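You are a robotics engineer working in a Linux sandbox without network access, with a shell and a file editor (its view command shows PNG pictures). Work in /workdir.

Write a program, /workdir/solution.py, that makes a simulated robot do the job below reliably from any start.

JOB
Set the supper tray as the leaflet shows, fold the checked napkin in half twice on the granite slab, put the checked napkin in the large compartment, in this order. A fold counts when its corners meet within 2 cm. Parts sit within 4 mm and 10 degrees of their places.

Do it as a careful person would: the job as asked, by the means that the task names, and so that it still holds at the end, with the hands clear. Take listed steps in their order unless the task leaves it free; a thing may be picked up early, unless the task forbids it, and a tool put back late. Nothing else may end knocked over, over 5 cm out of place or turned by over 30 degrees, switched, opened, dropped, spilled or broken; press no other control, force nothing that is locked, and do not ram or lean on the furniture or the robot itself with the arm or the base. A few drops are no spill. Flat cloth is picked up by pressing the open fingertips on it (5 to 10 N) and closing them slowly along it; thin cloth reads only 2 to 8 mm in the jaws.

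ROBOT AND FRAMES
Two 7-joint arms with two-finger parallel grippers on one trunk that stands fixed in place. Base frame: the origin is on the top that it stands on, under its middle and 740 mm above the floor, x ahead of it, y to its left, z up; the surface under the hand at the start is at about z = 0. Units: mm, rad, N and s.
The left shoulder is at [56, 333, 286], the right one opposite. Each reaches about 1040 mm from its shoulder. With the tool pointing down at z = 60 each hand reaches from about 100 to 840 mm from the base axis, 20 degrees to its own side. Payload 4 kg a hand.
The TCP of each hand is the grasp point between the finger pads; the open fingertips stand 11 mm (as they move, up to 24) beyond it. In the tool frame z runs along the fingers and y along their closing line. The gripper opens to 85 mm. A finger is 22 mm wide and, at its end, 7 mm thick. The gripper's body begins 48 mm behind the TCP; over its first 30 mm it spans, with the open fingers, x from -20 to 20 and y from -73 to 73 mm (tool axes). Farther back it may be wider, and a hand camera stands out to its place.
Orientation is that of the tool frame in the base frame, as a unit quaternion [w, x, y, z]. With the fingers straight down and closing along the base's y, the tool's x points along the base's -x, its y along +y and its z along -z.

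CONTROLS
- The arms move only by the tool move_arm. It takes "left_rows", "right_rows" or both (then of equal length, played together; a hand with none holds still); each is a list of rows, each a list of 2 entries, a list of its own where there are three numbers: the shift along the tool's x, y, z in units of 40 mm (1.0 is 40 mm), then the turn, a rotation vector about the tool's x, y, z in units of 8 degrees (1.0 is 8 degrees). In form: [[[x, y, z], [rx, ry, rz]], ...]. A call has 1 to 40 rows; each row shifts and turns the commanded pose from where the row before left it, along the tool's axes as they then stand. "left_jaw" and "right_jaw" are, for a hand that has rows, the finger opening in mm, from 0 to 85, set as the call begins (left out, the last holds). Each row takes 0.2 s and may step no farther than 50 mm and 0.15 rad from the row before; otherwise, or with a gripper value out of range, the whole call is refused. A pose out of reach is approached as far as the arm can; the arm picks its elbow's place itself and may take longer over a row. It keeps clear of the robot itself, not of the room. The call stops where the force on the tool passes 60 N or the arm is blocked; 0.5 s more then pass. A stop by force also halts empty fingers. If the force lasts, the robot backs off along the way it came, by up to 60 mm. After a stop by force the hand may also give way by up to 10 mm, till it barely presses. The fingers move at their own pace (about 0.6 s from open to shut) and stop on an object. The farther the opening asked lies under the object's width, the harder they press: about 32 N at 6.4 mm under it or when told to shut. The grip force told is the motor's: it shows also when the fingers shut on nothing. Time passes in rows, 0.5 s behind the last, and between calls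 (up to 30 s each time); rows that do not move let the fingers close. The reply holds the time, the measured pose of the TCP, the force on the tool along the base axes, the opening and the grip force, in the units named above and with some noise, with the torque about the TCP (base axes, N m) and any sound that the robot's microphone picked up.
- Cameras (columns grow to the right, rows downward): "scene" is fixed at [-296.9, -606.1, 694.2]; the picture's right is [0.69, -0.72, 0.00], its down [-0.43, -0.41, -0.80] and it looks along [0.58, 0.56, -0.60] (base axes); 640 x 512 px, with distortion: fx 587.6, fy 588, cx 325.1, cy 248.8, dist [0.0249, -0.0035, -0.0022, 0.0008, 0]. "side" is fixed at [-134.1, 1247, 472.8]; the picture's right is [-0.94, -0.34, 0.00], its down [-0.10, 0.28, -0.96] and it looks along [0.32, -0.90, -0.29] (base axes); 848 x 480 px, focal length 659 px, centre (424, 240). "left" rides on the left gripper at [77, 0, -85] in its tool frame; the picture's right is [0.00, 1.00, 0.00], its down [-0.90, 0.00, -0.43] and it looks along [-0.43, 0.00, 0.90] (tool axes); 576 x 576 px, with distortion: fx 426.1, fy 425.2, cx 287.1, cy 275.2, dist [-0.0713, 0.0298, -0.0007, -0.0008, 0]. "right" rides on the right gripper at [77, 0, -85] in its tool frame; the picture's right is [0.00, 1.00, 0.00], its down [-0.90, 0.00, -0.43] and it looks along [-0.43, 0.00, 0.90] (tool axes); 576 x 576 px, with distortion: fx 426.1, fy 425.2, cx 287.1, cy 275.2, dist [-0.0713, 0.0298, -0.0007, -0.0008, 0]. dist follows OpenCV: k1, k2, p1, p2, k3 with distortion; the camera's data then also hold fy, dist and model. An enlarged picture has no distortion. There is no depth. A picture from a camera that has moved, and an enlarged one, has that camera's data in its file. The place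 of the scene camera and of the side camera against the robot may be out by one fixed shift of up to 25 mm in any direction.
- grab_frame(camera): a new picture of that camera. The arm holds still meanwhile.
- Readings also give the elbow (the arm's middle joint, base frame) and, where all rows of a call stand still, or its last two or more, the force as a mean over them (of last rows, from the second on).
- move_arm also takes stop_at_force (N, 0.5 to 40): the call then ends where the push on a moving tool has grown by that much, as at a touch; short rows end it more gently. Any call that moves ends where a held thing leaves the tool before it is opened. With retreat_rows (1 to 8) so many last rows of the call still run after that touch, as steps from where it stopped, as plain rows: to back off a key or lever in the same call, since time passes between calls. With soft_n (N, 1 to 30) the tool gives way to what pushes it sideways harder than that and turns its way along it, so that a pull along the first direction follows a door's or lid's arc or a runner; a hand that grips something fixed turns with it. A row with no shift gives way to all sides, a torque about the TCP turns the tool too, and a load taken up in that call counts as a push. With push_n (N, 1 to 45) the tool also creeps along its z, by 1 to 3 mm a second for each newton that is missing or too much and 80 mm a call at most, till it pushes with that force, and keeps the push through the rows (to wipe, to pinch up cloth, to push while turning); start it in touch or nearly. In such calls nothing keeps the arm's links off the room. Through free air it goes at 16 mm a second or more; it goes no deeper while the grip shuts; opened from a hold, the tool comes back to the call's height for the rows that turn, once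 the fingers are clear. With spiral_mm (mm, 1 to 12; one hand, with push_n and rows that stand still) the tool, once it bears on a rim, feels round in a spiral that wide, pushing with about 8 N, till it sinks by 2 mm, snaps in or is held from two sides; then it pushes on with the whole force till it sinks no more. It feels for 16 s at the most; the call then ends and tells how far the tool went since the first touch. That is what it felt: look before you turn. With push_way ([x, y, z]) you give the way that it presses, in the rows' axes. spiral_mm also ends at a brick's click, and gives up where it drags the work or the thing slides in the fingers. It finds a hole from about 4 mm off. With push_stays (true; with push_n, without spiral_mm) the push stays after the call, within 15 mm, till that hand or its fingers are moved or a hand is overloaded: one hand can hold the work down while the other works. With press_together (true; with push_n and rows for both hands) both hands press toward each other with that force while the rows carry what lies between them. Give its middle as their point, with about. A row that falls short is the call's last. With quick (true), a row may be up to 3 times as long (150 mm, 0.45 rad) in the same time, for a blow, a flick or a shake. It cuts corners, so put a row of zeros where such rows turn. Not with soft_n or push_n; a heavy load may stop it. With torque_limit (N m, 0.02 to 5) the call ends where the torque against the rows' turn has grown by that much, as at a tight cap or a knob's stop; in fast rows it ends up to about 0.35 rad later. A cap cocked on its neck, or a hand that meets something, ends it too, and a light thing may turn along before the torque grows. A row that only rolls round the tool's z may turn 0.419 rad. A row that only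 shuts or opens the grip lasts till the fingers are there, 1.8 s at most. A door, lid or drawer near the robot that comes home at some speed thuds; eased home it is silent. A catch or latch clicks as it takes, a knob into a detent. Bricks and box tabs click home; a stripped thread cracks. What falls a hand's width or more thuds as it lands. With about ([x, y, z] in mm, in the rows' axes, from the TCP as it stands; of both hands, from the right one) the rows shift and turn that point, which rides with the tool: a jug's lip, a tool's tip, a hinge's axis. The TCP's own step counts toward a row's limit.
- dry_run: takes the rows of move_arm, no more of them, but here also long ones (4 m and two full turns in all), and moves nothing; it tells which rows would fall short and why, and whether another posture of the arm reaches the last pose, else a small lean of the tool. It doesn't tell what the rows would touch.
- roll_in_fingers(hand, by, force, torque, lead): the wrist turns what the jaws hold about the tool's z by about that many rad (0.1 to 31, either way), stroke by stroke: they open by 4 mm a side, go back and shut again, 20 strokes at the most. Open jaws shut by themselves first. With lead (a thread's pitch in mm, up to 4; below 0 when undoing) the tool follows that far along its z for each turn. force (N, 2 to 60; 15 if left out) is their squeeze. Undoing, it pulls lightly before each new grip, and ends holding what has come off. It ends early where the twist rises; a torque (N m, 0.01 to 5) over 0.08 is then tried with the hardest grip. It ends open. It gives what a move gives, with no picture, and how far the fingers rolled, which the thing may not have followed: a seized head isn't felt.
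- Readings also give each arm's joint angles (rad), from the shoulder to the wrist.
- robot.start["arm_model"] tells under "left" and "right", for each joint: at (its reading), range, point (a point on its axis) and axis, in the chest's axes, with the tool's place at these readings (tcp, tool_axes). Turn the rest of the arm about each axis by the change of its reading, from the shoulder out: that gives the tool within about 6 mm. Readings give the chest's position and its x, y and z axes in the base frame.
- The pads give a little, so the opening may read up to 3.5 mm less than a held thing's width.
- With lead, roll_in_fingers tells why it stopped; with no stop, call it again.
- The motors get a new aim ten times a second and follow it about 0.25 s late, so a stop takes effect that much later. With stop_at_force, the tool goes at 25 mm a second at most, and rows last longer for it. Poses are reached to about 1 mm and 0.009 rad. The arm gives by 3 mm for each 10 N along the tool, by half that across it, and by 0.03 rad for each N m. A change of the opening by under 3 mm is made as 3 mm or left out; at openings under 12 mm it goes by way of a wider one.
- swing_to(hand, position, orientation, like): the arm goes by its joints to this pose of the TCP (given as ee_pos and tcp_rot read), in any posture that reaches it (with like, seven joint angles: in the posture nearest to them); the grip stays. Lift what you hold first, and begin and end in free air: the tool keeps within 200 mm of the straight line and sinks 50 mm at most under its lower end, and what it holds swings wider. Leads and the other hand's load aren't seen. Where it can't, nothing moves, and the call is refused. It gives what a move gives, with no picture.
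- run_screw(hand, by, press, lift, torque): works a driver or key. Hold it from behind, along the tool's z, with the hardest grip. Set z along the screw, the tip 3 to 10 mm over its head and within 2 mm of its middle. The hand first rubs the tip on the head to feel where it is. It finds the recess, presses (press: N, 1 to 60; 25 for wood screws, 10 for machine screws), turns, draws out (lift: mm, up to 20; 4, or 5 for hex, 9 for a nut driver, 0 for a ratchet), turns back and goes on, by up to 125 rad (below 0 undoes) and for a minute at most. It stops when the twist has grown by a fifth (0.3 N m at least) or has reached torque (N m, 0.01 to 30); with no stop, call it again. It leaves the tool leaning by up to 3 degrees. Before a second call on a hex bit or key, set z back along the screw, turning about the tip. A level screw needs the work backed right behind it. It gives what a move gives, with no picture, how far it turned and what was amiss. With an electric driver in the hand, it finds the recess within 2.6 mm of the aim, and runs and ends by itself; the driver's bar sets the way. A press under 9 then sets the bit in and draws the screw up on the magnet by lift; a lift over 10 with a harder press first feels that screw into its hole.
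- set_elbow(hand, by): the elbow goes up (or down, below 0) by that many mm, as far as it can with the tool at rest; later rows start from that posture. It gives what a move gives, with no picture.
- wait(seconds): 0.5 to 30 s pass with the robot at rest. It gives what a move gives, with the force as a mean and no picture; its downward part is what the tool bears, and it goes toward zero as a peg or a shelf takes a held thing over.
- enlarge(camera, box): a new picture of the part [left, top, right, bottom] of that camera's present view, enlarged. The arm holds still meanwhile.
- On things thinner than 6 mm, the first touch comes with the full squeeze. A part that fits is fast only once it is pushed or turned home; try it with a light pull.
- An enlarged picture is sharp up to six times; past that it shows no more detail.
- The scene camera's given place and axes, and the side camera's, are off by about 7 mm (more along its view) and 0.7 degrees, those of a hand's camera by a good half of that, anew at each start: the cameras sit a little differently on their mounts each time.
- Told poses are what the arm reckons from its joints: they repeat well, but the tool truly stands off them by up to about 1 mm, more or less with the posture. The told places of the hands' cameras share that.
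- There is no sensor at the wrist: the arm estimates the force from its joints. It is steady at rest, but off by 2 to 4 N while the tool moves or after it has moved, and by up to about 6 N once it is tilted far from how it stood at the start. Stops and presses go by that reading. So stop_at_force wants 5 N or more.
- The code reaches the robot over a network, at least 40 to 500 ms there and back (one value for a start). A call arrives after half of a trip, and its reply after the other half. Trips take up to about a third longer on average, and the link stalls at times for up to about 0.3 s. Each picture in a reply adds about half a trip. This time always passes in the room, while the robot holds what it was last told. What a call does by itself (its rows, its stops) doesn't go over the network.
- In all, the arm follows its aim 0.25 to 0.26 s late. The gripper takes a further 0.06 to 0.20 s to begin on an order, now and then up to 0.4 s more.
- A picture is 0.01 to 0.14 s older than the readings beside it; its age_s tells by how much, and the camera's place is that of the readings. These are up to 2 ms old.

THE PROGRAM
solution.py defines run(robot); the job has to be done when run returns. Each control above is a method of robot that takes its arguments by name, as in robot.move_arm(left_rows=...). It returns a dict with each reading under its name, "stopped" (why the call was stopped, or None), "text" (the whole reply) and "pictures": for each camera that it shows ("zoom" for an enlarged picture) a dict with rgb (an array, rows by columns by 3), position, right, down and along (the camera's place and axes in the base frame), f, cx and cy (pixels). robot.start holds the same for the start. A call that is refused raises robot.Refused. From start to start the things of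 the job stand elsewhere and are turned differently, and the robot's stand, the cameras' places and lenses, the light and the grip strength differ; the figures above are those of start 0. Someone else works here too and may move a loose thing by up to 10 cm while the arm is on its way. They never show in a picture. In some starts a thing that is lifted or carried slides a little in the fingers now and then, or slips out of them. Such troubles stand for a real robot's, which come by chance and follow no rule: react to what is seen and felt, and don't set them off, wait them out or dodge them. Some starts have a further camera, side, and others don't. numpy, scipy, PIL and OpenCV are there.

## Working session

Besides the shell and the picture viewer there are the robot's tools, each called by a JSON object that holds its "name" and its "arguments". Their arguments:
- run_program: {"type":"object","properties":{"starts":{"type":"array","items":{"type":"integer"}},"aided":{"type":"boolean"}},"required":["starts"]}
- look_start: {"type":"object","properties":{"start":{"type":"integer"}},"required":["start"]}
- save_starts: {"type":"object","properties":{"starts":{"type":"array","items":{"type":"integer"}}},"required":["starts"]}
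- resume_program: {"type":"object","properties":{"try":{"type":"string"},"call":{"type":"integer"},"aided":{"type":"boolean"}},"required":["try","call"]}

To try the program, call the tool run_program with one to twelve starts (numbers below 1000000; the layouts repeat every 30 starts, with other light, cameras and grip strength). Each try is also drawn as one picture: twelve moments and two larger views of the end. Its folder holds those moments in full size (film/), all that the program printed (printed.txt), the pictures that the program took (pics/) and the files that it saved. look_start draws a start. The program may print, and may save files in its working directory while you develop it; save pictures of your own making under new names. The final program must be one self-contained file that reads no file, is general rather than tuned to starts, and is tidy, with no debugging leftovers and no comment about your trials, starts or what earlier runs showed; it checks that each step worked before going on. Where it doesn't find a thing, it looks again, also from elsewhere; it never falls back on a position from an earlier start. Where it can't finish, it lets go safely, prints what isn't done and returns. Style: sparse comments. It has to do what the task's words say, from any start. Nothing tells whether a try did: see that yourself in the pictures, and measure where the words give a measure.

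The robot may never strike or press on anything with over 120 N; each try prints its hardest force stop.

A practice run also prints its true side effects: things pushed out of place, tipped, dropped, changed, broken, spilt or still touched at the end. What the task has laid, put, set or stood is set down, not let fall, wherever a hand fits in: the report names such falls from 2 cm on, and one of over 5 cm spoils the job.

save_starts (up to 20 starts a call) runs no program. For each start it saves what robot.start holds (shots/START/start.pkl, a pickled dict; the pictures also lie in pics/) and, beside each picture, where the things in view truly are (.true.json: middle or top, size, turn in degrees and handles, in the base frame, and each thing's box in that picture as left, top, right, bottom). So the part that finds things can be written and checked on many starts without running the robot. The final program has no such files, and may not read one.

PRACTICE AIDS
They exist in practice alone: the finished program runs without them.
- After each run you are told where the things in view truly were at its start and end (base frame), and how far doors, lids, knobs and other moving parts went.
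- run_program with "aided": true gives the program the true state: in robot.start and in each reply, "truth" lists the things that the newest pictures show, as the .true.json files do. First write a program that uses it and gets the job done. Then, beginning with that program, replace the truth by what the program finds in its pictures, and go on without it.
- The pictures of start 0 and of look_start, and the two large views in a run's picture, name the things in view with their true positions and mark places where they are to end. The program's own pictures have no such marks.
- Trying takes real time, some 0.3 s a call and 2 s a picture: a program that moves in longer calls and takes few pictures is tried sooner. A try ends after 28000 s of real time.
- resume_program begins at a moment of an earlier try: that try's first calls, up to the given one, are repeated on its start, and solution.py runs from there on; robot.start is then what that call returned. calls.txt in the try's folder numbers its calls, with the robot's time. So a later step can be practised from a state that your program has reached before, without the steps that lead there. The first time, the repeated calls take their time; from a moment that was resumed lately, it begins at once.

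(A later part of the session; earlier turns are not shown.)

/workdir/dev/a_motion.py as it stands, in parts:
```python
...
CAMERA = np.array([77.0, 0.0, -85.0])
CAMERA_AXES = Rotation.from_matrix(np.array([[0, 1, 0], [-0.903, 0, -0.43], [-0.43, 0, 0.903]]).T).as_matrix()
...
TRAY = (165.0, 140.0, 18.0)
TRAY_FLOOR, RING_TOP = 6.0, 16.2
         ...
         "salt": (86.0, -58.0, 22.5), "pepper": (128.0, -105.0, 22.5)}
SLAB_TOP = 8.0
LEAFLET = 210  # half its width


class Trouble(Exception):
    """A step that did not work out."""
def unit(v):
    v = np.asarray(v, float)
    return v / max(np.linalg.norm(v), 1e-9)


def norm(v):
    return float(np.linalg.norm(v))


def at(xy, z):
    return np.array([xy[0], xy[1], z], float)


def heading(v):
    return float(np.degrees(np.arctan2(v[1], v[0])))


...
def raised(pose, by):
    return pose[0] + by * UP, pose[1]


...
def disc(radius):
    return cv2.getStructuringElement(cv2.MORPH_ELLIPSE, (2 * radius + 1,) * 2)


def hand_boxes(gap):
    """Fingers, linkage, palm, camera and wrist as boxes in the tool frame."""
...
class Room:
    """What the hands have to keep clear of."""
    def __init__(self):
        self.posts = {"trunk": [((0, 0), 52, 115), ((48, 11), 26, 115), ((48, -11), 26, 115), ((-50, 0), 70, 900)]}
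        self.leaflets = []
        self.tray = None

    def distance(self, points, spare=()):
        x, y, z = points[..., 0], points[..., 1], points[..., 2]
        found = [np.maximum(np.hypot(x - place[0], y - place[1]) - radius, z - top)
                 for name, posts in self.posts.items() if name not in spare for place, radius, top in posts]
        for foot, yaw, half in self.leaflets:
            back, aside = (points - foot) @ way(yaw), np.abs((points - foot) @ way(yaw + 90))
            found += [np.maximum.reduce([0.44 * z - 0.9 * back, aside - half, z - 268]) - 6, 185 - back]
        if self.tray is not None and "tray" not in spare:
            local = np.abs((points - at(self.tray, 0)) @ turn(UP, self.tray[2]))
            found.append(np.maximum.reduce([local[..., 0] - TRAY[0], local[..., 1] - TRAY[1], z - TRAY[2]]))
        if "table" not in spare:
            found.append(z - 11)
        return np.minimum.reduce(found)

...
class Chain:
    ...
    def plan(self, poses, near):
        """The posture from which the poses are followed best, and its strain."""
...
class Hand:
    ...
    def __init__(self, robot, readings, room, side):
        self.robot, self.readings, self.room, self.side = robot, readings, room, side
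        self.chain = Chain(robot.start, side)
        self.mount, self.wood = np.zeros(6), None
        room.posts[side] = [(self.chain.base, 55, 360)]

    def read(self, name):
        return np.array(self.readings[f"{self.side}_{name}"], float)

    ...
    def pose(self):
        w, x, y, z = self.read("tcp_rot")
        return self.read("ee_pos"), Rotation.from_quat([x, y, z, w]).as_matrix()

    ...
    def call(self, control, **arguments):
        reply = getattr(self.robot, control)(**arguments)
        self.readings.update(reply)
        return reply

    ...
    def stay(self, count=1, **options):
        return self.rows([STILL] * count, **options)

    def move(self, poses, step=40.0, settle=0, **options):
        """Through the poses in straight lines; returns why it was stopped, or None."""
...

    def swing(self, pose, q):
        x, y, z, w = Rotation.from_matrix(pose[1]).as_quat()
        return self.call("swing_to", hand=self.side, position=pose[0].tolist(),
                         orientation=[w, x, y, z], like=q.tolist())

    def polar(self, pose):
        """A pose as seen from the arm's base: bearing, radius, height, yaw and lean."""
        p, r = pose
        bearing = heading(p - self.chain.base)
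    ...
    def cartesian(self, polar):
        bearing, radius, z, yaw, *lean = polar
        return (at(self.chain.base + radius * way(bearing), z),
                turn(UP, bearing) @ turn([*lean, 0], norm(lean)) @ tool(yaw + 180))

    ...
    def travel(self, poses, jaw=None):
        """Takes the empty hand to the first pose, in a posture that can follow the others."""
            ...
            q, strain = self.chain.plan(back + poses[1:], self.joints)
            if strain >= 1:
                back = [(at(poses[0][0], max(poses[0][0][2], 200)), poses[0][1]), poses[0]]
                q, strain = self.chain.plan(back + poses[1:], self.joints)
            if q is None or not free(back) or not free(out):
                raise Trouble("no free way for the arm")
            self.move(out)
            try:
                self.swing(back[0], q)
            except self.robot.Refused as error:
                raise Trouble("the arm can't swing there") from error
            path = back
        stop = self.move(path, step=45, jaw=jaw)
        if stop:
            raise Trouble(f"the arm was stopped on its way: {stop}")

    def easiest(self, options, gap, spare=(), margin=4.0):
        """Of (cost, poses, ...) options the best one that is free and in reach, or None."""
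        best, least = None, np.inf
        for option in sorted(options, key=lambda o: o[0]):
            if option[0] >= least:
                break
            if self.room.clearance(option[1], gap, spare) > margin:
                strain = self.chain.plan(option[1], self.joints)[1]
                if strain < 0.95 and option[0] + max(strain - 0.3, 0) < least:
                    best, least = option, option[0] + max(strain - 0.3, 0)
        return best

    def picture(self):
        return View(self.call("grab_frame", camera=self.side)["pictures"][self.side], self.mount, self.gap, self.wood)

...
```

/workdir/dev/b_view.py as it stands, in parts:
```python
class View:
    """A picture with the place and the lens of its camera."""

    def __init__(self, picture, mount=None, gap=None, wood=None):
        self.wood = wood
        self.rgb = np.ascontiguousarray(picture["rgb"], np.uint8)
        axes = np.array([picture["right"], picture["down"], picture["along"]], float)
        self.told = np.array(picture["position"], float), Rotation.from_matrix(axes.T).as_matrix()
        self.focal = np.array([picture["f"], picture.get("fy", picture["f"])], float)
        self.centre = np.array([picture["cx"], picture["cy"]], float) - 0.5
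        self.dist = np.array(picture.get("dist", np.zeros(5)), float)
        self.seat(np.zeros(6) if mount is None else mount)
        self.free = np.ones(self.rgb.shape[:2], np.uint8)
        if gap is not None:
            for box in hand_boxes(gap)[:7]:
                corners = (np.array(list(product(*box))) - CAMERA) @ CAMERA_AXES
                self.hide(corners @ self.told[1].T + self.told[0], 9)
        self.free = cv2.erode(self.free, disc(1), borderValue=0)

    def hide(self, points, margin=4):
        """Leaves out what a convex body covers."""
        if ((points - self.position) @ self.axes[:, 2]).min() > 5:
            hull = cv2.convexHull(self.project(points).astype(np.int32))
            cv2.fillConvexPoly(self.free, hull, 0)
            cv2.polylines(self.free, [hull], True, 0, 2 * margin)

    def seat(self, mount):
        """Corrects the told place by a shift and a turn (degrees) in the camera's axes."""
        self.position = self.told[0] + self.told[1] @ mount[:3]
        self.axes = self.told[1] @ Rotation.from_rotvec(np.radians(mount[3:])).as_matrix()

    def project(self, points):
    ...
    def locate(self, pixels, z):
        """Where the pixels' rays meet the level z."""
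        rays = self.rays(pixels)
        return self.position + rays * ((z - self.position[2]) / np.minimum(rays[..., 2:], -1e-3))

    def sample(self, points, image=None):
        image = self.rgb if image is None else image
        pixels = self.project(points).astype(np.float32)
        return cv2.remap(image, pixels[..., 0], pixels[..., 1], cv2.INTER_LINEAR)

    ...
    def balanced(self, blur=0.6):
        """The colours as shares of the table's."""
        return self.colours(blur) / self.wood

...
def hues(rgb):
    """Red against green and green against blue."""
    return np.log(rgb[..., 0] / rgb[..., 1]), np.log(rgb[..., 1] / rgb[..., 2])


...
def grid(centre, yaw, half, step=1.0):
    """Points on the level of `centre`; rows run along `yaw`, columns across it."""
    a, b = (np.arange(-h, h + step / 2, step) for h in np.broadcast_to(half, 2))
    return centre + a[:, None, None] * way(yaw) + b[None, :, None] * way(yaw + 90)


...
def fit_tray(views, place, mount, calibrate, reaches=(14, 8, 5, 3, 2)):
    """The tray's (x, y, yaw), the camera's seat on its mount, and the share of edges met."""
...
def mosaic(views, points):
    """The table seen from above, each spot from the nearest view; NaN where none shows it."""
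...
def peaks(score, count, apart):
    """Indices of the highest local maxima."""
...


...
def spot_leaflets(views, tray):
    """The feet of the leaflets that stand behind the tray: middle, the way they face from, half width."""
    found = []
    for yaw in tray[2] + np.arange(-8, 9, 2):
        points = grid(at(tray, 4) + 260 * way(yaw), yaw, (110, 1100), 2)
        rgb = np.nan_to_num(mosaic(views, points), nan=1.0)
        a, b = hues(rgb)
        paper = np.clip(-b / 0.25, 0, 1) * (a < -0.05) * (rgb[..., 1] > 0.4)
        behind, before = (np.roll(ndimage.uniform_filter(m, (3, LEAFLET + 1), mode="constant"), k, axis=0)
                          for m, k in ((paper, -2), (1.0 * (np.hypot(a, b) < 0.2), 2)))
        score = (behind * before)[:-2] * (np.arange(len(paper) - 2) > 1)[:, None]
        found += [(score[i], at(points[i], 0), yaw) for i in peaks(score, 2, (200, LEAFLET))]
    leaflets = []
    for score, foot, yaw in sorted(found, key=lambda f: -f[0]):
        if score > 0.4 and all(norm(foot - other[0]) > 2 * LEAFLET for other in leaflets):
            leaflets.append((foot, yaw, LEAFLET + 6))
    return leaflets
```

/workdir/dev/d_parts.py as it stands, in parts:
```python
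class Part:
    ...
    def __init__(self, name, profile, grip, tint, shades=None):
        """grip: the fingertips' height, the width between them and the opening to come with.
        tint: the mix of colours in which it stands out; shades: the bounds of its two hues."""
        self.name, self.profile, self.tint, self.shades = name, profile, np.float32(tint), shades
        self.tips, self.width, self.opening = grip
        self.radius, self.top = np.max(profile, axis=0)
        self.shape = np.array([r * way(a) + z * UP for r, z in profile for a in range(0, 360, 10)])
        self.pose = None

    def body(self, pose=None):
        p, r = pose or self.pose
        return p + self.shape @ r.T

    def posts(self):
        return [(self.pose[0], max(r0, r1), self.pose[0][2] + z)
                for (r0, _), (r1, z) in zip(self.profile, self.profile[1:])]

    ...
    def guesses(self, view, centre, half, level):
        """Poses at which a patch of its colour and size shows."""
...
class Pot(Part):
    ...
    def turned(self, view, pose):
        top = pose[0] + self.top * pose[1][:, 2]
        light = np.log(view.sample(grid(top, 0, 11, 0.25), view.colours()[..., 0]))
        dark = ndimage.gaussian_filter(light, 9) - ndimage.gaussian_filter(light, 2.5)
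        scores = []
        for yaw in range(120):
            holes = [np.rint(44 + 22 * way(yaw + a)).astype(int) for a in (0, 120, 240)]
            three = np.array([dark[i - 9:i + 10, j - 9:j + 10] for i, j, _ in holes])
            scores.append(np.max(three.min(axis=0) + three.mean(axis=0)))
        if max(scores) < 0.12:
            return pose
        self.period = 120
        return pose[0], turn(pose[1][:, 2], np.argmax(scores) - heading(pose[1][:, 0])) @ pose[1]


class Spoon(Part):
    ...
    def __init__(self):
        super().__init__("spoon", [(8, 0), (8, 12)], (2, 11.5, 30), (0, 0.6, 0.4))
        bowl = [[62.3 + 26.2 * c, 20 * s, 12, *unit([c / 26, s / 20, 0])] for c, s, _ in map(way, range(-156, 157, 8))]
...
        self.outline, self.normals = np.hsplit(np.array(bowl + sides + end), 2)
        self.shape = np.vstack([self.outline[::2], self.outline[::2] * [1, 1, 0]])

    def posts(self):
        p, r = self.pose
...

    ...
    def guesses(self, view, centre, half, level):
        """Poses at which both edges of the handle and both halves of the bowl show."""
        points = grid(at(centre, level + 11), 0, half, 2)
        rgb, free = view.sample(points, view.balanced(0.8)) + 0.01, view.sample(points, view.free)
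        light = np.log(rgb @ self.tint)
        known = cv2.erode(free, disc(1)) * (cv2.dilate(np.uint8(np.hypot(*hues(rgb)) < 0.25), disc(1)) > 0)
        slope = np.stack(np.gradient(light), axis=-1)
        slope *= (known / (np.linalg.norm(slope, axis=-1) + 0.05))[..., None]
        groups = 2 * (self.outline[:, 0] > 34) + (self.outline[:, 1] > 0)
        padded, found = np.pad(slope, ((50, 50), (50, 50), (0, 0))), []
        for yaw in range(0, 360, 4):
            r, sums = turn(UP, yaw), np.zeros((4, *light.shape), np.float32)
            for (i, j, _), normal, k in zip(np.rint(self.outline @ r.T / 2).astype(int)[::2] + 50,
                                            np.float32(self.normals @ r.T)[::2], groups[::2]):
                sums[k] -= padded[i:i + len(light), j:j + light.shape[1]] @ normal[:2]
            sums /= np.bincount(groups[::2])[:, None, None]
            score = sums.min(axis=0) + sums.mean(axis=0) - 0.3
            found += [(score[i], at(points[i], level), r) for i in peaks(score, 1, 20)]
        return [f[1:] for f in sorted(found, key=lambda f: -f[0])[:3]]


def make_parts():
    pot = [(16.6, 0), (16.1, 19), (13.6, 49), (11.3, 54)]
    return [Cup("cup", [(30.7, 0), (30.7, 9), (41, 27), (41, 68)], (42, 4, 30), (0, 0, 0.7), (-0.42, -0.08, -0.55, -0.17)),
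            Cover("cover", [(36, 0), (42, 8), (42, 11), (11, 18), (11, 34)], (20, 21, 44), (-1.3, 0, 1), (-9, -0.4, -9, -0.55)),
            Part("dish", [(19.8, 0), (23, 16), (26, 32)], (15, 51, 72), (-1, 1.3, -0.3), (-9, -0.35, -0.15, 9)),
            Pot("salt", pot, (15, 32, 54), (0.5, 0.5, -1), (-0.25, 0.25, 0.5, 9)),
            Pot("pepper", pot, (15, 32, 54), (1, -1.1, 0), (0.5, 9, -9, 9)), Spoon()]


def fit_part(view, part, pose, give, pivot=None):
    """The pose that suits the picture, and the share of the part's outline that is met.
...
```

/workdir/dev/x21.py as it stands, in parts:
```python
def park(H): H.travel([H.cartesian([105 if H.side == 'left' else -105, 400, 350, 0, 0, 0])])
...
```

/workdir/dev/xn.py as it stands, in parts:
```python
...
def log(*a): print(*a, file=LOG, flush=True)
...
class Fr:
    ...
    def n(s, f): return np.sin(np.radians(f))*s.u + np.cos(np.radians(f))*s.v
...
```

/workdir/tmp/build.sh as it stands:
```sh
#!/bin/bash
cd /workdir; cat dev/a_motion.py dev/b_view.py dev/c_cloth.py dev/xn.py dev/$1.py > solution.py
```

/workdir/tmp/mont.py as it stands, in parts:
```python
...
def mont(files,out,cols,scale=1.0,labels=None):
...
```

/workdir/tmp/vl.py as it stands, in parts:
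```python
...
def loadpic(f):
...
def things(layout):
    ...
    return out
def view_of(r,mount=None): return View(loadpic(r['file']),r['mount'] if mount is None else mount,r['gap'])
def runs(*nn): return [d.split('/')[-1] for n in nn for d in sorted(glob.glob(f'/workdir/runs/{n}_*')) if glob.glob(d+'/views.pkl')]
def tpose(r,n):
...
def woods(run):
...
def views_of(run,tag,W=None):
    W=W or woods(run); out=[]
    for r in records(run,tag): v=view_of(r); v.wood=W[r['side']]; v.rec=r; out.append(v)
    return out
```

View /workdir/tmp/m1.png

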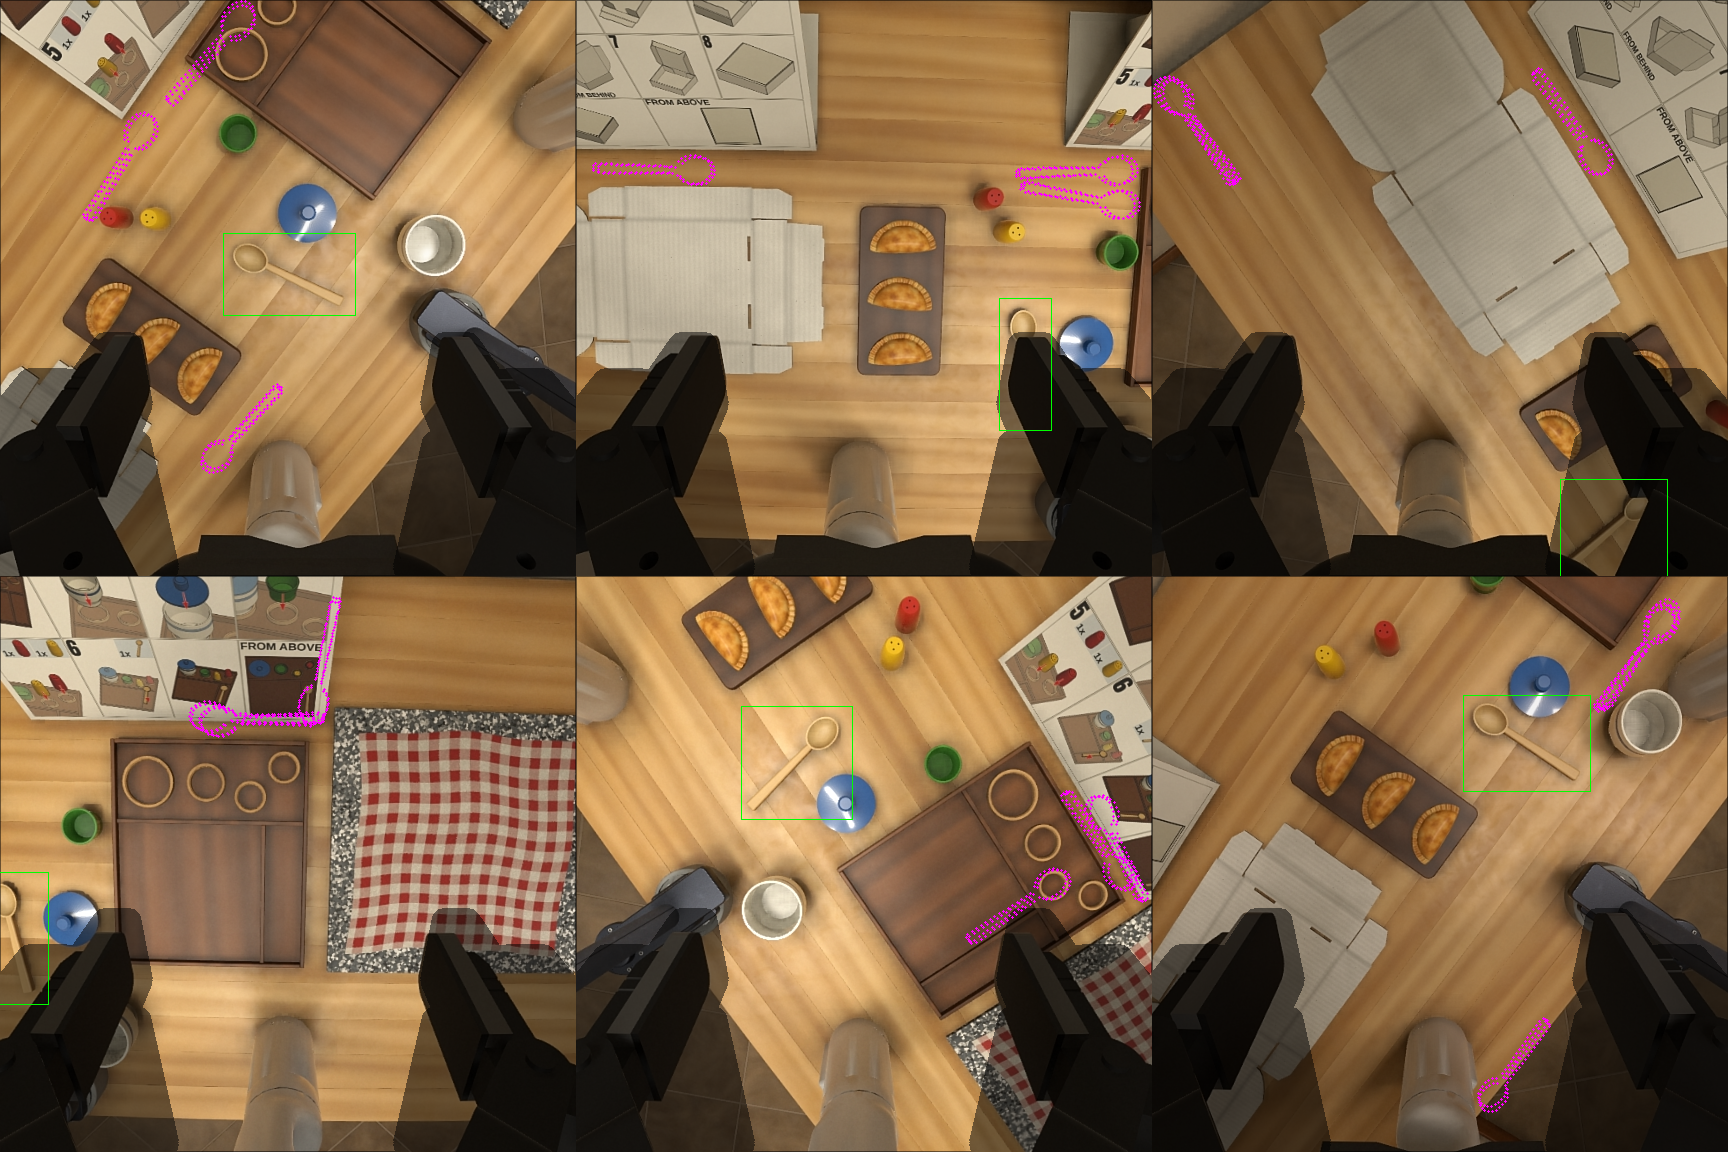

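```bash
cd /workdir; python - <<'EOF'
s=open('dev/d_parts.py').read()
i=s.index('''        """Poses at which both edges of the handle'''); j=s.index('def make_parts')
s=s[:i]+'''        """Poses at which a light oval shows with both edges of a handle leading to it."""
        points = grid(at(centre, level + 11), 0, half, 1.5)
        rgb, free = view.sample(points, view.balanced(0.7)) + 0.01, view.sample(points, view.free)
        wooden = cv2.dilate(np.uint8(np.hypot(*hues(rgb)) < 0.25), disc(1)) * cv2.erode(free, disc(1))
        slope = np.stack(np.gradient(np.log(rgb @ self.tint)), axis=-1)
        slope *= (wooden / (np.linalg.norm(slope, axis=-1) + 0.04))[..., None]
        outline, bowl = (self.outline - [62.3, 0, 0]) / 1.5, self.outline[:, 0] > 34
        padded, ovals = np.pad(slope, ((20, 20), (20, 20), (0, 0))), np.zeros(free.shape)
        for r in (turn(UP, yaw) for yaw in range(0, 360, 20)):
            cells, normals = np.rint(outline[bowl] @ r.T).astype(int) + 20, np.float32(self.normals[bowl] @ r.T)
            falls = [padded[i:i + len(free), j:j + len(free)] @ -n[:2] for (i, j, _), n in zip(cells[::2], normals[::2])]
            ovals = np.maximum(ovals, np.mean(falls, axis=0))
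        turns, found = np.array([turn(UP, yaw).T for yaw in range(360)]), []
        for i, j in peaks(ovals, 8, 12):
            cells = np.float32(outline @ turns + [i, j, 0])
            falls = -np.sum(cv2.remap(slope, cells[..., 1], cells[..., 0], cv2.INTER_LINEAR)
                            * (self.normals @ turns)[..., :2], axis=-1)
            sides = sum(falls[:, ~bowl & (sign * outline[:, 1] > 0)].mean(axis=1) for sign in (1, -1)) / 2
            r = turns[np.argmax(sides)].T
            found.append((sides.max() + ovals[i, j], at(points[i, j] - 62.3 * r[:, 0], level), r))
        return [f[1:] for f in sorted(found, key=lambda f: -f[0])[:2] if f[0] > 0.55]


'''+s[j:]
s=s.replace("sides = sum(falls[:, ~bowl & (sign * outline[:, 1] > 0)].mean(axis=1) for sign in (1, -1)) / 2","sides = falls[:, ~bowl].mean(axis=1)")
open('dev/d_parts.py','w').write(s)
EOF
python tmp/t21.py spoon 0 13 | paste - -
```

```text
5430	   spoon 0.85(15) | 0.57[534.  91.] 0.51[546. -14.] 0.50[514. 376.] 1.9s
5431	   spoon 0.83(2) | 0.67[ 73. 730.] 0.54[507. 725.] 0.49[422. -90.] 1.7s
5433	   spoon  | 0.50[456. -66.] 0.45[480.  16.] 0.41[ 502. -114.] 1.6s
5434	   spoon 0.94(2) 0.89(6) 0.87(4) | 0.52[ 529. -276.] 0.48[459. -65.] 0.44[ 471. -377.] 1.9s
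5436	   spoon 0.89(4) | 0.62[ 69. 741.] 0.56[ 455. -275.] 0.54[430. -93.] 1.7s
5437	   spoon  | 0.54[265. 469.] 0.45[535. 348.] 0.45[ 143. -547.] 1.7s
5440	   spoon 0.99(5) 0.76(3) | 0.50[532.  54.] 0.49[453. 352.] 0.40[ 383. -253.] 1.6s
5441	   spoon 0.95(6) 0.85(5) | 0.57[421. 490.] 0.49[537.  83.] 0.47[ 370. -362.] 1.6s
5443	   spoon 1.00(6) 0.94(4) | 0.54[569.  51.] 0.45[299. -63.] 0.44[568.  32.] 1.6s
5444	   spoon 0.98(6) 0.94(8) 0.89(5) | 0.63[ 74. 736.] 0.48[ 533. -575.] 0.46[426. -94.] 1.7s
5451	   spoon 0.96(4) | 0.54[158. 324.] 0.50[ 397. -524.] 0.50[535. -11.] 1.8s
5453	   spoon 0.98(2) 0.86(5) 0.78(1) | 0.51[459.   9.] 0.41[ 451. -308.] 0.37[ 382. -219.] 1.7s
5402	   spoon 1.00(5) | 0.48[ 361. -824.] 0.46[309. 348.] 0.44[ 337. -203.] 1.7s
```

```bash
cd /workdir; cat > tmp/t22.py <<'EOF'
exec(open('/workdir/tmp/vl.py').read())
PARTS={p.name:p for p in make_parts()}; part=PARTS['spoon']; ims=[]
for run in ['025_start5433','025_start5437','025_start5434']:
  V=views_of(run,'survey'); tp=tpose(V[-1].rec,'spoon')
  for v in V:
    px=v.project(part.body(tp)); 
    if px.min()<0 or px.max()>576 or v.sample(part.body(tp)[None],v.free).mean()<0.8: continue
    P,q=fit_part(v,part,tp,(5,5,0,0,0,3)); print(run,q)
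    G=grid(P[0]+11*UP,heading(P[1][:,0])+90,(50,110),0.5); rgb=v.sample(G,v.balanced(0.3))+.01
    L=np.log(rgb@part.tint); a,b=hues(rgb)
    ims.append(np.hstack([np.clip(rgb[...,::-1]*v.wood[::-1],0,255).astype(np.uint8)]+[cv2.cvtColor(np.clip(128+x,0,255).astype(np.uint8),cv2.COLOR_GRAY2BGR) for x in ((L-np.median(L))*300,a*400,b*400)]))
mont(ims[:7],'tmp/m1.png',1)
EOF
python tmp/t22.py
```

```text
025_start5433 0.8737864077669902
025_start5433 0.9029126213592233
025_start5437 0.6796116504854369
025_start5434 0.941747572815534
025_start5434 0.8737864077669902
```

View /workdir/tmp/m1.png

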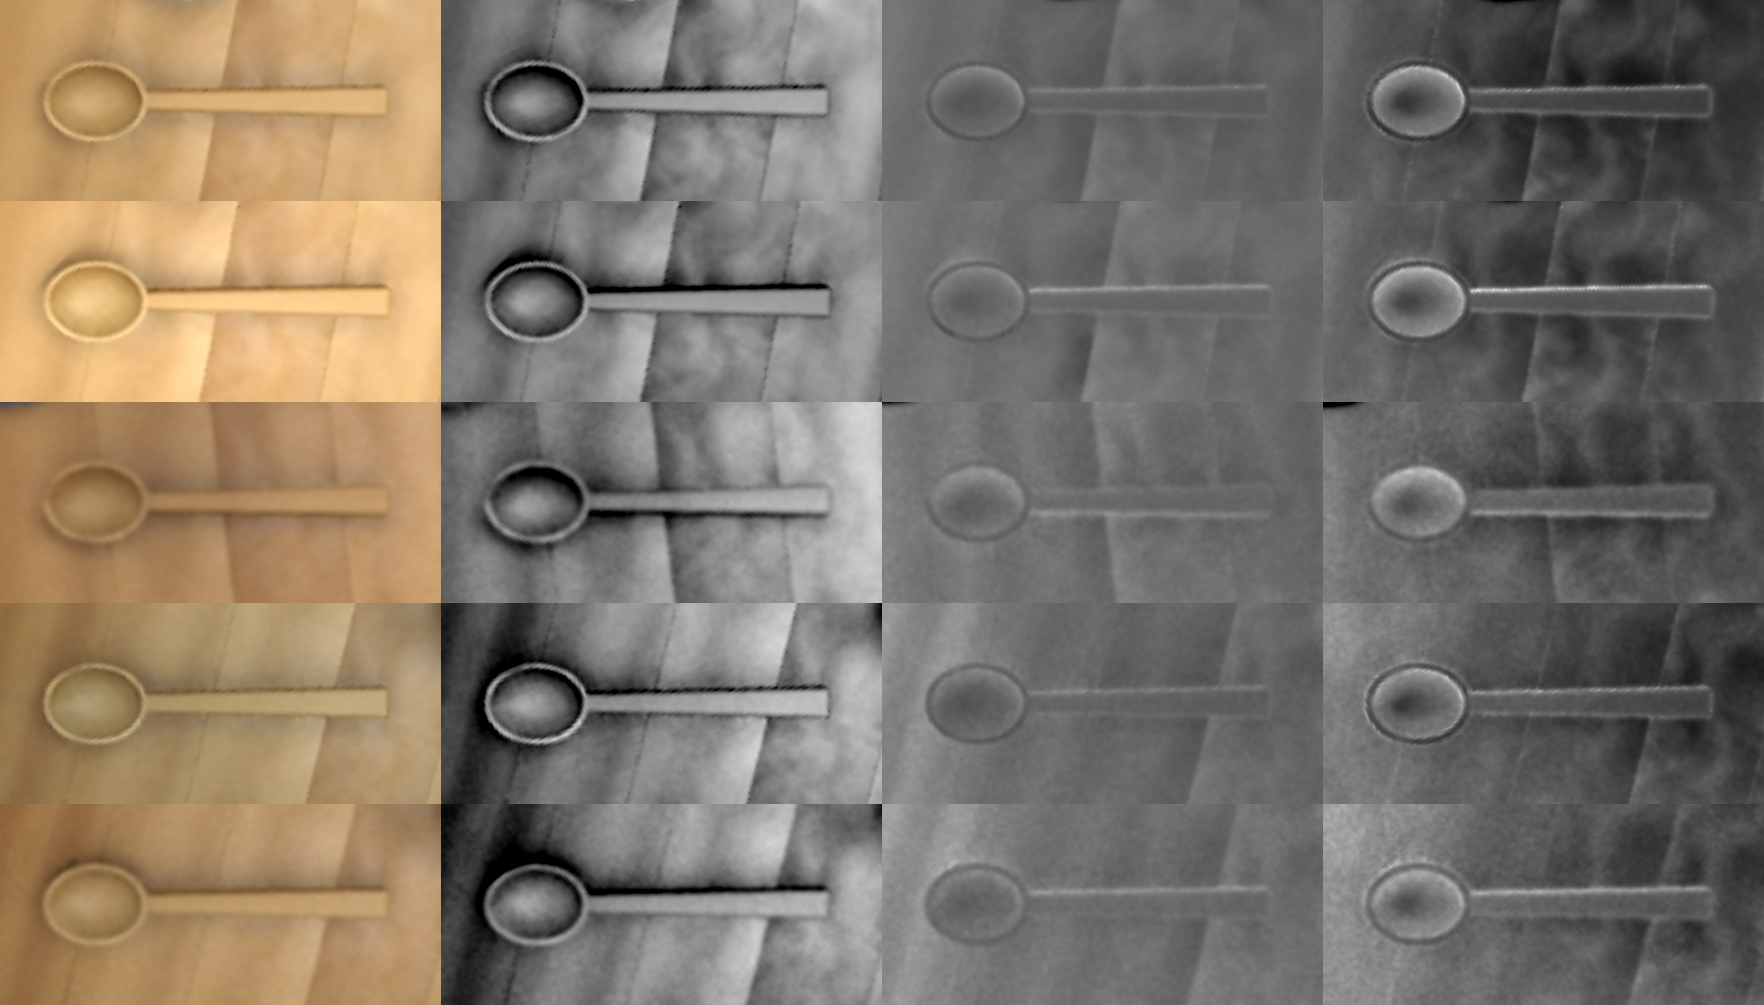

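```bash
cd /workdir; python - <<'EOF'
s=open('dev/d_parts.py').read()
i=s.index('''        super().__init__("spoon"'''); j=s.index('''    def posts(self):
        p, r = self.pose''')
s=s[:i]+'''        super().__init__("spoon", [(8, 0), (8, 12)], (2, 11.5, 30), (0, 0.35, 0.65))
        hollow = [[62.3 + 23.3 * c, 17.3 * s, 12, *-unit([c / 26, s / 20, 0])] for c, s, _ in map(way, range(0, 360, 12))]
        bowl = [[62.3 + 26.2 * c, 20 * s, 12, *unit([c / 26, s / 20, 0])] for c, s, _ in map(way, range(-156, 157, 12))]
        sides = [[x, s * np.interp(x, [-86, 34], [6.9, 4.4]), 11, 0, s, 0] for s in (1, -1) for x in range(-82, 31, 4)]
        end = [[-85.3, y, 11, -1, 0, 0] for y in (-4, -2, 0, 2, 4)]
        self.outline, self.normals = np.hsplit(np.array(hollow + bowl + sides + end), 2)
        self.shape = np.vstack([self.outline[30::2], self.outline[30::2] * [1, 1, 0]])

'''+s[j:]
s=s.replace('''        outline, bowl = (self.outline - [62.3, 0, 0]) / 1.5, self.outline[:, 0] > 34
''','''        outline, handle = (self.outline - [62.3, 0, 0]) / 1.5, self.outline[:, 0] < 34
''').replace('''range(0, 360, 20)):
            cells, normals = np.rint(outline[bowl] @ r.T).astype(int) + 20, np.float32(self.normals[bowl] @ r.T)
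            falls = [padded[i:i + len(free), j:j + len(free)] @ -n[:2] for (i, j, _), n in zip(cells[::2], normals[::2])]''','''range(0, 180, 15)):
            cells, normals = np.rint(outline[:30] @ r.T).astype(int) + 20, np.float32(self.normals[:30] @ r.T)
            falls = [padded[i:i + len(free), j:j + len(free)] @ -n[:2] for (i, j, _), n in zip(cells, normals)]''').replace("falls[:, ~bowl]","falls[:, handle]").replace("a light oval shows with both edges of a handle","a dark oval shows with a light handle")
open('dev/d_parts.py','w').write(s)
EOF
python tmp/t21.py spoon 0 13 | paste - -; python tmp/t19.py spoon,dish,pepper near,hover,lifted,over,after; python tmp/t21.py cup,cover,dish,salt,pepper 5 13 | sed -E 's/^   ([a-z]+) ([^ |]*)[^|]*\| ?([^ ]*\[[^]]*\])?.*/\1 \2 \3/' | paste - - - - - -
```

```text
5430	   spoon 0.88(15) 0.81(14) | 0.53[547. -14.] 0.46[489. -37.] 0.40[482. -37.] 2.2s
5431	   spoon 0.87(2) 0.82(11) | 0.52[656. 680.] 0.41[ 28. 350.] 0.38[ 524. -215.] 1.9s
5433	   spoon 0.91(6) 0.86(2) | 0.48[493. 210.] 0.39[443. -92.] 0.37[ 372. -280.] 1.8s
5434	   spoon 0.93(2) 0.91(6) 0.83(4) | 0.41[486.   4.] 0.39[479.   4.] 0.33[ 274. -353.] 1.8s
5436	   spoon 0.87(3) 0.79(1) | 0.45[659. 678.] 0.44[ 19. 353.] 0.42[ 456. -178.] 2.1s
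5437	   spoon 0.68(3) | 0.47[549. 552.] 0.41[546. 553.] 0.40[513.  54.] 2.2s
5440	   spoon 0.97(5) 0.81(3) | 0.40[442. 330.] 0.40[515. 541.] 0.39[484.  37.] 2.0s
5441	   spoon 0.97(6) 0.84(6) | 0.46[ 484. -546.] 0.43[487. 574.] 0.42[484. -44.] 1.8s
5443	   spoon 0.99(6) 0.96(5) | 0.42[271. 439.] 0.39[537.  -8.] 0.37[513.  -8.] 2.0s
5444	   spoon 0.96(6) 0.92(8) 0.82(5) | 0.52[663. 679.] 0.38[ 53. 370.] 0.37[456. -57.] 1.9s
5451	   spoon 0.90(4) 0.83(3) | 0.37[ 487. -544.] 0.37[ 447. -655.] 0.36[557. 418.] 1.9s
5453	   spoon 0.97(1) 0.95(4) 0.77(1) | 0.44[464. 118.] 0.37[ 97. 322.] 0.37[ 450. -308.] 2.0s
5402	   spoon 1.00(5) | 0.50[581. 643.] 0.48[ 349. -692.] 0.44[577. 646.] 2.0s
spoon near 14 med [ 0.2  0.  -0.5  0.   0.   0. ] sd [0.7 0.7 0.  0.4 0.  0. ] q [0.87, 0.93, 1.0]
spoon hover 13 med [ 0.7 -0.1 -0.5  0.   0.   0. ] sd [0.8 0.8 0.  0.4 0.  0. ] q [0.72, 0.74, 0.93]
spoon lifted 12 med [ 0.1  0.2 -0.1 -0.1  0.6 -0.1] sd [0.9 0.9 1.1 0.2 0.6 0.3] q [0.5, 0.52, 0.7]
spoon over 12 med [-0.7  0.1 -0.4 -0.1  0.5 -0. ] sd [0.8 0.4 1.5 0.2 1.  0.1] q [0.48, 0.5, 0.69]
spoon after 12 med [-0.6 -0.2 -0.3  0.1 -1.  -0.1] sd [0.7 1.  0.1 0.5 0.6 0.2] q [0.67, 0.67, 0.92]
dish near 11 med [-0.3 -0.6  0.   0.   0.   0. ] sd [0.6 0.8 0.  0.  0.  0. ] q [1.0, 1.0, 1.0]
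dish hover 11 med [-0.4 -0.4  0.   0.   0.   0. ] sd [0.9 0.8 0.  0.  0.  0. ] q [0.86, 0.94, 1.0]
dish lifted 10 med [ 0.4 -0.3 -1.   0.  -1.7 -0.1] sd [1.  0.6 0.6 0.  1.1 0.1] q [0.88, 0.92, 1.0]
dish over 10 med [ 0.3 -0.6 -0.6  0.  -1.5 -0. ] sd [1.1 1.  0.8 0.1 1.  0.2] q [0.85, 0.95, 1.0]
dish after 10 med [-0.  -0.  -0.  -0.   0.3 -0.1] sd [0.8 0.8 0.1 0.9 0.6 0.4] q [0.73, 1.0, 1.0]
pepper near 10 med [-0.6 -0.4 -0.   0.   0.   0. ] sd [0.5 0.6 0.  1.2 0.  0. ] q [0.93, 0.96, 1.0]
pepper hover 10 med [ 0.4 -0.4 -0.   0.   0.   0. ] sd [0.6 1.1 0.  1.1 0.  0. ] q [0.96, 0.96, 0.99]
pepper lifted 10 med [ 1.1 -0.4 -0.1  0.  -0.3  0.1] sd [0.7 0.8 0.5 0.7 0.3 0.3] q [0.69, 0.73, 0.76]
pepper over 10 med [ 1.1  0.  -0.4 -0.   0.1 -0. ] sd [0.9 1.  0.3 1.  0.3 0.6] q [0.71, 0.76, 0.78]
pepper after 10 med [ 0.6 -0.  -0.1  0.5 -1.6 -0.3] sd [1.  1.  0.  0.7 0.5 0.4] q [0.81, 0.83, 0.86]
5437	cup 0.89(0) 0.34[ 510. -330.]	cover 1.00(1) 	dish 1.00(1) 	salt 0.91(1) 0.49[282. 753.]	pepper 0.69(2) 0.29[ 481. -604.]
5440	cup 1.00(4) 0.36[ 521. -318.]	cover 1.00(4) 0.40[706. 140.]	dish 1.00(3) 0.26[712.   4.]	salt 0.92(1) 	pepper 0.87(6) 0.34[588. 381.]
5441	cup 1.00(1) 0.34[ 219. -413.]	cover 1.00(5) 0.33[704.  50.]	dish 1.00(4) 	salt 0.80(4) 	pepper 0.64(6) 
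5443	cup 1.00(7) 0.59[545. -22.]	cover 1.00(4) 	dish 0.88(4) 	salt 0.87(3) 0.56[369. 673.]	pepper 0.92(7) 0.35[630. 366.]
5444	cup 1.00(7) 0.36[ -10. -250.]	cover 1.00(6) 0.46[ 705. -479.]	dish 1.00(6) 0.34[ 711. -614.]	salt 0.95(8) 	pepper 0.96(7) 0.30[ 589. -249.]
5451	cup 0.97(0) 0.31[553. 776.]	cover 1.00(2) 0.30[709.  49.]	dish 1.00(2) 	salt 0.84(2) 0.57[413. 638.]	pepper 0.70(3) 0.30[589. 310.]
5453	cup 1.00(3) 0.29[ 221. -462.]	cover 1.00(2) 0.20[720. -86.]	dish 1.00(2) 0.53[ 744. -232.]	salt 0.83(7) 0.48[334. 372.]	pepper 0.89(2) 0.36[603.  27.]
5402	cup 0.99(4) 0.36[ 481. -340.]	cover 1.00(4) 0.48[850. 132.]	dish 0.92(4) 	salt 1.00(2) 0.28[477. 434.]	pepper 1.00(5) 0.34[605. 383.]
```

```bash
cd /workdir; python - <<'EOF'
s=open('dev/d_parts.py').read()
s=s.replace("turn(pose[1][:, 2], np.argmax(scores) - heading(pose[1][:, 0])) @ pose[1]","turn(pose[1][:, 2], (np.argmax(scores) - heading(pose[1][:, 0]) + 60) % 120 - 60) @ pose[1]")
s=s.replace('''        self.pose = None

    def body''','''        self.pose, self.placed = None, False

    def body''')
s+='''

def find_part(views, part, room, near=None):
    """The best fit of the part anywhere in the views, or round a point."""
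    fits = [(None, 0.0)]
    for view in views:
        centre, half = (view.locate(view.centre, 0), 420) if near is None else (near, 210)
        for p, r in part.guesses(view, centre, half, 0):
            if room.distance(at(p, 30), room.posts) > 0:
                fits.append(fit_part(view, part, (at(p, room.level(p)), r), (5, 5, 0, 0, 0, 3)))
    return max(fits, key=lambda fit: fit[1])
'''
open('dev/d_parts.py','w').write(s)

s=open('dev/a_motion.py').read()
s=s.replace('''        self.tray = None

    def distance''','''        self.tray = self.clutter = None

    def on_tray(self, xy, z=0.0):
        return at(self.tray, z) + turn(UP, self.tray[2]) @ at(xy, 0)

    def level(self, point):
        return TRAY_FLOOR * np.all(np.abs((point - at(self.tray, 0)) @ turn(UP, self.tray[2]))[:2] < TRAY[:2])

    def distance''')
s=s.replace('''        if "table" not in spare:
            found.append(z - 11)
        return np.minimum.reduce(found)''','''        if self.clutter is not None and "clutter" not in spare:
            corner, step, away = self.clutter
            cells = np.clip(np.rint((points[..., :2] - corner) / step).astype(int), 0, np.array(away.shape) - 1)
            found.append(np.maximum(away[cells[..., 0], cells[..., 1]], z - CLUTTER_TOP))
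        found.append(z + 999 if "table" in spare else z - 11)
        return np.minimum.reduce(found)''')
s=s.replace('''SLAB_TOP = 8.0
''','''SLAB_TOP = 8.0
CLUTTER_TOP = 36.0
''')
s=s.replace('''        self.mount, self.wood = np.zeros(6), None
''','''        self.mount, self.wood, self.calibrated = np.zeros(6), None, False
''')
s=s.replace('''    def swing(self, pose, q):
        x, y, z, w = Rotation.from_matrix(pose[1]).as_quat()
        return self.call("swing_to", hand=self.side, position=pose[0].tolist(),
                         orientation=[w, x, y, z], like=q.tolist())
''','''    def swing(self, pose, q):
        x, y, z, w = Rotation.from_matrix(pose[1]).as_quat()
        try:
            return not self.call("swing_to", hand=self.side, position=pose[0].tolist(),
                                 orientation=[w, x, y, z], like=q.tolist())["stopped"]
        except self.robot.Refused:
            return False
''')
s=s.replace('''            try:
                self.swing(back[0], q)
            except self.robot.Refused as error:
                raise Trouble("the arm can't swing there") from error
''','''            for yaw in (0, 90, -90, None):
                if self.swing(back[0], q):
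                    break
                if yaw is None:
                    raise Trouble("the arm can't swing there")
                between = self.cartesian([(here[0] + there[0]) / 2, 420, 400, yaw, 0, 0])
                self.swing(between, self.chain.plan([between], (q + self.joints) / 2)[0])
''')
s=s.replace('''    def easiest(self''','''    def park(self):
        rest = self.cartesian([105 if self.side == "left" else -105, 400, 350, 0, 0, 0])
        if norm(self.pose[0] - rest[0]) > 30:
            self.travel([rest])

    def back_off(self, jaw, by):
        """Opens the fingers where they are and takes them straight up."""
        self.stay(jaw=jaw)
        self.move([raised(self.pose, by)], step=20)

    def easiest(self''')
s=s.replace('''        return View(self.call("grab_frame", camera=self.side)["pictures"][self.side], self.mount, self.gap, self.wood)''','''        return View(self.call("grab_frame", camera=self.side)["pictures"][self.side], self)''')
open('dev/a_motion.py','w').write(s)

s=open('dev/b_view.py').read()
s=s.replace('''    def __init__(self, picture, mount=None, gap=None, wood=None):
        self.wood = wood
''','''    def __init__(self, picture, hand):
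        self.hand = hand
''').replace('''        self.seat(np.zeros(6) if mount is None else mount)
''','''        self.seat(hand.mount)
''').replace('''        if gap is not None:
            for box in hand_boxes(gap)[:7]:
                corners = (np.array(list(product(*box))) - CAMERA) @ CAMERA_AXES
                self.hide(corners @ self.told[1].T + self.told[0], 9)
''','''        for box in hand_boxes(hand.gap)[:7]:
            corners = (np.array(list(product(*box))) - CAMERA) @ CAMERA_AXES
            self.hide(corners @ self.told[1].T + self.told[0], 9)
''').replace("/ self.wood","/ self.hand.wood").replace('"""A picture with the place and the lens of its camera."""','"""A picture from a hand\'s camera, with the camera\'s place and lens."""')
s=s.replace('''        found += [(score[i], at(points[i], 0), yaw) for i in peaks(score, 2, (200, LEAFLET))]
''','''        for i, j in peaks(score, 2, (200, LEAFLET)):
            middle = np.argmax(behind[i:i + 3].sum(axis=0) * (np.abs(np.arange(behind.shape[1]) - j) < 30))
            found.append((score[i, j], at(points[i, middle], 0), yaw))
''')
s+='''

def spot_napkin(views):
    points = grid(at((400, 0), SLAB_TOP), 0, (400, 1200), 4)
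    a, b = hues(np.nan_to_num(mosaic(views, points), nan=1.0))
    red, white = (ndimage.gaussian_filter(1.0 * m, 4) for m in (a > 0.5, (b < -0.15) & (a < 0.1)))
    score = ndimage.gaussian_filter(np.minimum(np.minimum(red, white), 0.2), 24)
    return points[peaks(score, 1, 3)[0]] if score.max() > 0.06 else None


def spot_clutter(views, room, slab):
    """A map of the distance to dark things that lie about, such as a board with food."""
    points = grid(at((400, 0), 12), 0, (400, 1200), 4)
    dark = np.uint8(np.nan_to_num(mosaic(views, points), nan=1.0) @ [0.6, 0.4, 0] < 0.56)
    dark *= (room.distance(points, ("table", "clutter")) > 30) & (np.linalg.norm(points - slab, axis=-1) > 290)
    dark = cv2.morphologyEx(cv2.morphologyEx(cv2.medianBlur(dark, 3), cv2.MORPH_CLOSE, disc(10)), cv2.MORPH_OPEN, disc(10))
    return points[0, 0, :2], 4, 4 * cv2.distanceTransform(1 - dark, cv2.DIST_L2, 3)
'''
open('dev/b_view.py','w').write(s)

s=open('tmp/vl.py').read()
s=s.replace("def view_of(r,mount=None): return View(loadpic(r['file']),r['mount'] if mount is None else mount,r['gap'])","from types import SimpleNamespace as NS\ndef view_of(r,mount=None):\n    v=View(loadpic(r['file']),NS(mount=r['mount'] if mount is None else mount,gap=r['gap'],wood=r.get('wood'),side=r['side'])); v.rec=r; return v")
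s=s.replace("v.wood=W[r['side']]; v.rec=r;","v.hand.wood=W[r['side']];")
open('tmp/vl.py','w').write(s)
EOF
cat > tmp/t16.py <<'EOF'
exec(open('/workdir/tmp/vl.py').read())
ims=[]
for run in runs('025')+['024_start5402']:
    W=woods(run); V=views_of(run,'survey',W); T=things(int(run[-4:])); slab=np.array(T['granite slab']['top']); tr=slab+[-14,370,0]; t=time.time()
    P=np.array([tr[0],tr[1],-1.]); lf=np.array(T['leaflet']['centre'])-[96,-2,0]
    L0=spot_leaflets(V,P); C=views_of(run,'calibrate',W)[:3]; q=0; L=[]
    if len(C)==3:
        P,m,q=fit_tray(C,P,np.zeros(6),True); own=[v for v in V if v.hand.side==C[0].hand.side]
        for v in own: v.seat(m)
        L=spot_leaflets(own+C,P)
    room=Room(); room.tray=P; room.leaflets=L0; n=spot_napkin(V)
    for s in (1,-1): room.posts[s]=[((60,330*s),55,360)]
    c=spot_clutter(V,room,n)
    G=grid(at((400,0),12),0,(400,1200),4); im=np.clip(np.nan_to_num(mosaic(V,G))[...,::-1]*[90,150,200],0,255).astype(np.uint8); im[c[2]==0,0]=255; ims.append(im[::-1,::-1])
    f=lambda L:[((l[0]-lf)[:2].round().tolist(),round(l[1])) for l in L]
    print(run[-4:],(P-[tr[0],tr[1],-1]),'%.2f'%q,f(L0),f(L),(n-slab)[:2])
mont(ims[:12],'tmp/m1.png',3)
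EOF
python tmp/t16.py
```

```text
5430 [0. 0. 0.] 0.00 [([10.0, 30.0], -1)] [] [9. 4.]
5431 [0.1 0.1 0.1] 0.99 [([-5.0, 779.0], -1), ([12.0, -10.0], -1)] [([1.0, -59.0], -1)] [-7. 14.]
5433 [ 0.4  0.6 -0. ] 1.00 [([-5.0, 780.0], -1), ([-1.0, -58.0], -1)] [([1.0, -56.0], -1)] [ 5. -7.]
5434 [1.1 0.1 0.5] 1.00 [([-5.0, -52.0], -1), ([-5.0, 782.0], 1)] [([2.0, 1.0], 0)] [ 5. -7.]
5436 [0. 0. 0.] 0.00 [([2.0, 783.0], -1), ([-0.0, 3.0], -1)] [] [-7. 18.]
5437 [ 0.6 -0.2  0.2] 0.98 [([-3.0, 1.0], -1)] [([1.0, -1.0], -1)] [ -2. -10.]
5440 [ 0.6 -1.  -0.2] 1.00 [([-4.0, 1.0], -1)] [([3.0, -3.0], -1)] [5. 1.]
5441 [0.6 0.6 0.1] 0.86 [([-4.0, 5.0], -1)] [([2.0, -3.0], -1)] [ 5. -4.]
5443 [0.5 0.8 0.4] 0.98 [([-1.0, 1.0], -1)] [([1.0, 1.0], -1)] [ -2. -11.]
5444 [-0.4  1.1  0.2] 0.99 [([2.0, 783.0], -1), ([-5.0, -51.0], -1)] [([1.0, -58.0], -1)] [-3. 10.]
5451 [0. 0. 0.] 0.00 [([-2.0, 1.0], -1)] [] [ 5. -4.]
5453 [ 0.   1.1 -0.3] 0.98 [([2.0, 1.0], -1), ([-5.0, 729.0], -1)] [([2.0, -1.0], -1)] [ 5. -5.]
5402 [-1.  -0.   0.5] 1.00 [([-4.0, 3.0], -1), ([-11.0, 781.0], -1), ([249.0, -890.0], 7)] [([-2.0, 0.0], -1), ([-7.0, 777.0], 1), ([204.0, -637.0], 3)] [-11. -11.]
```

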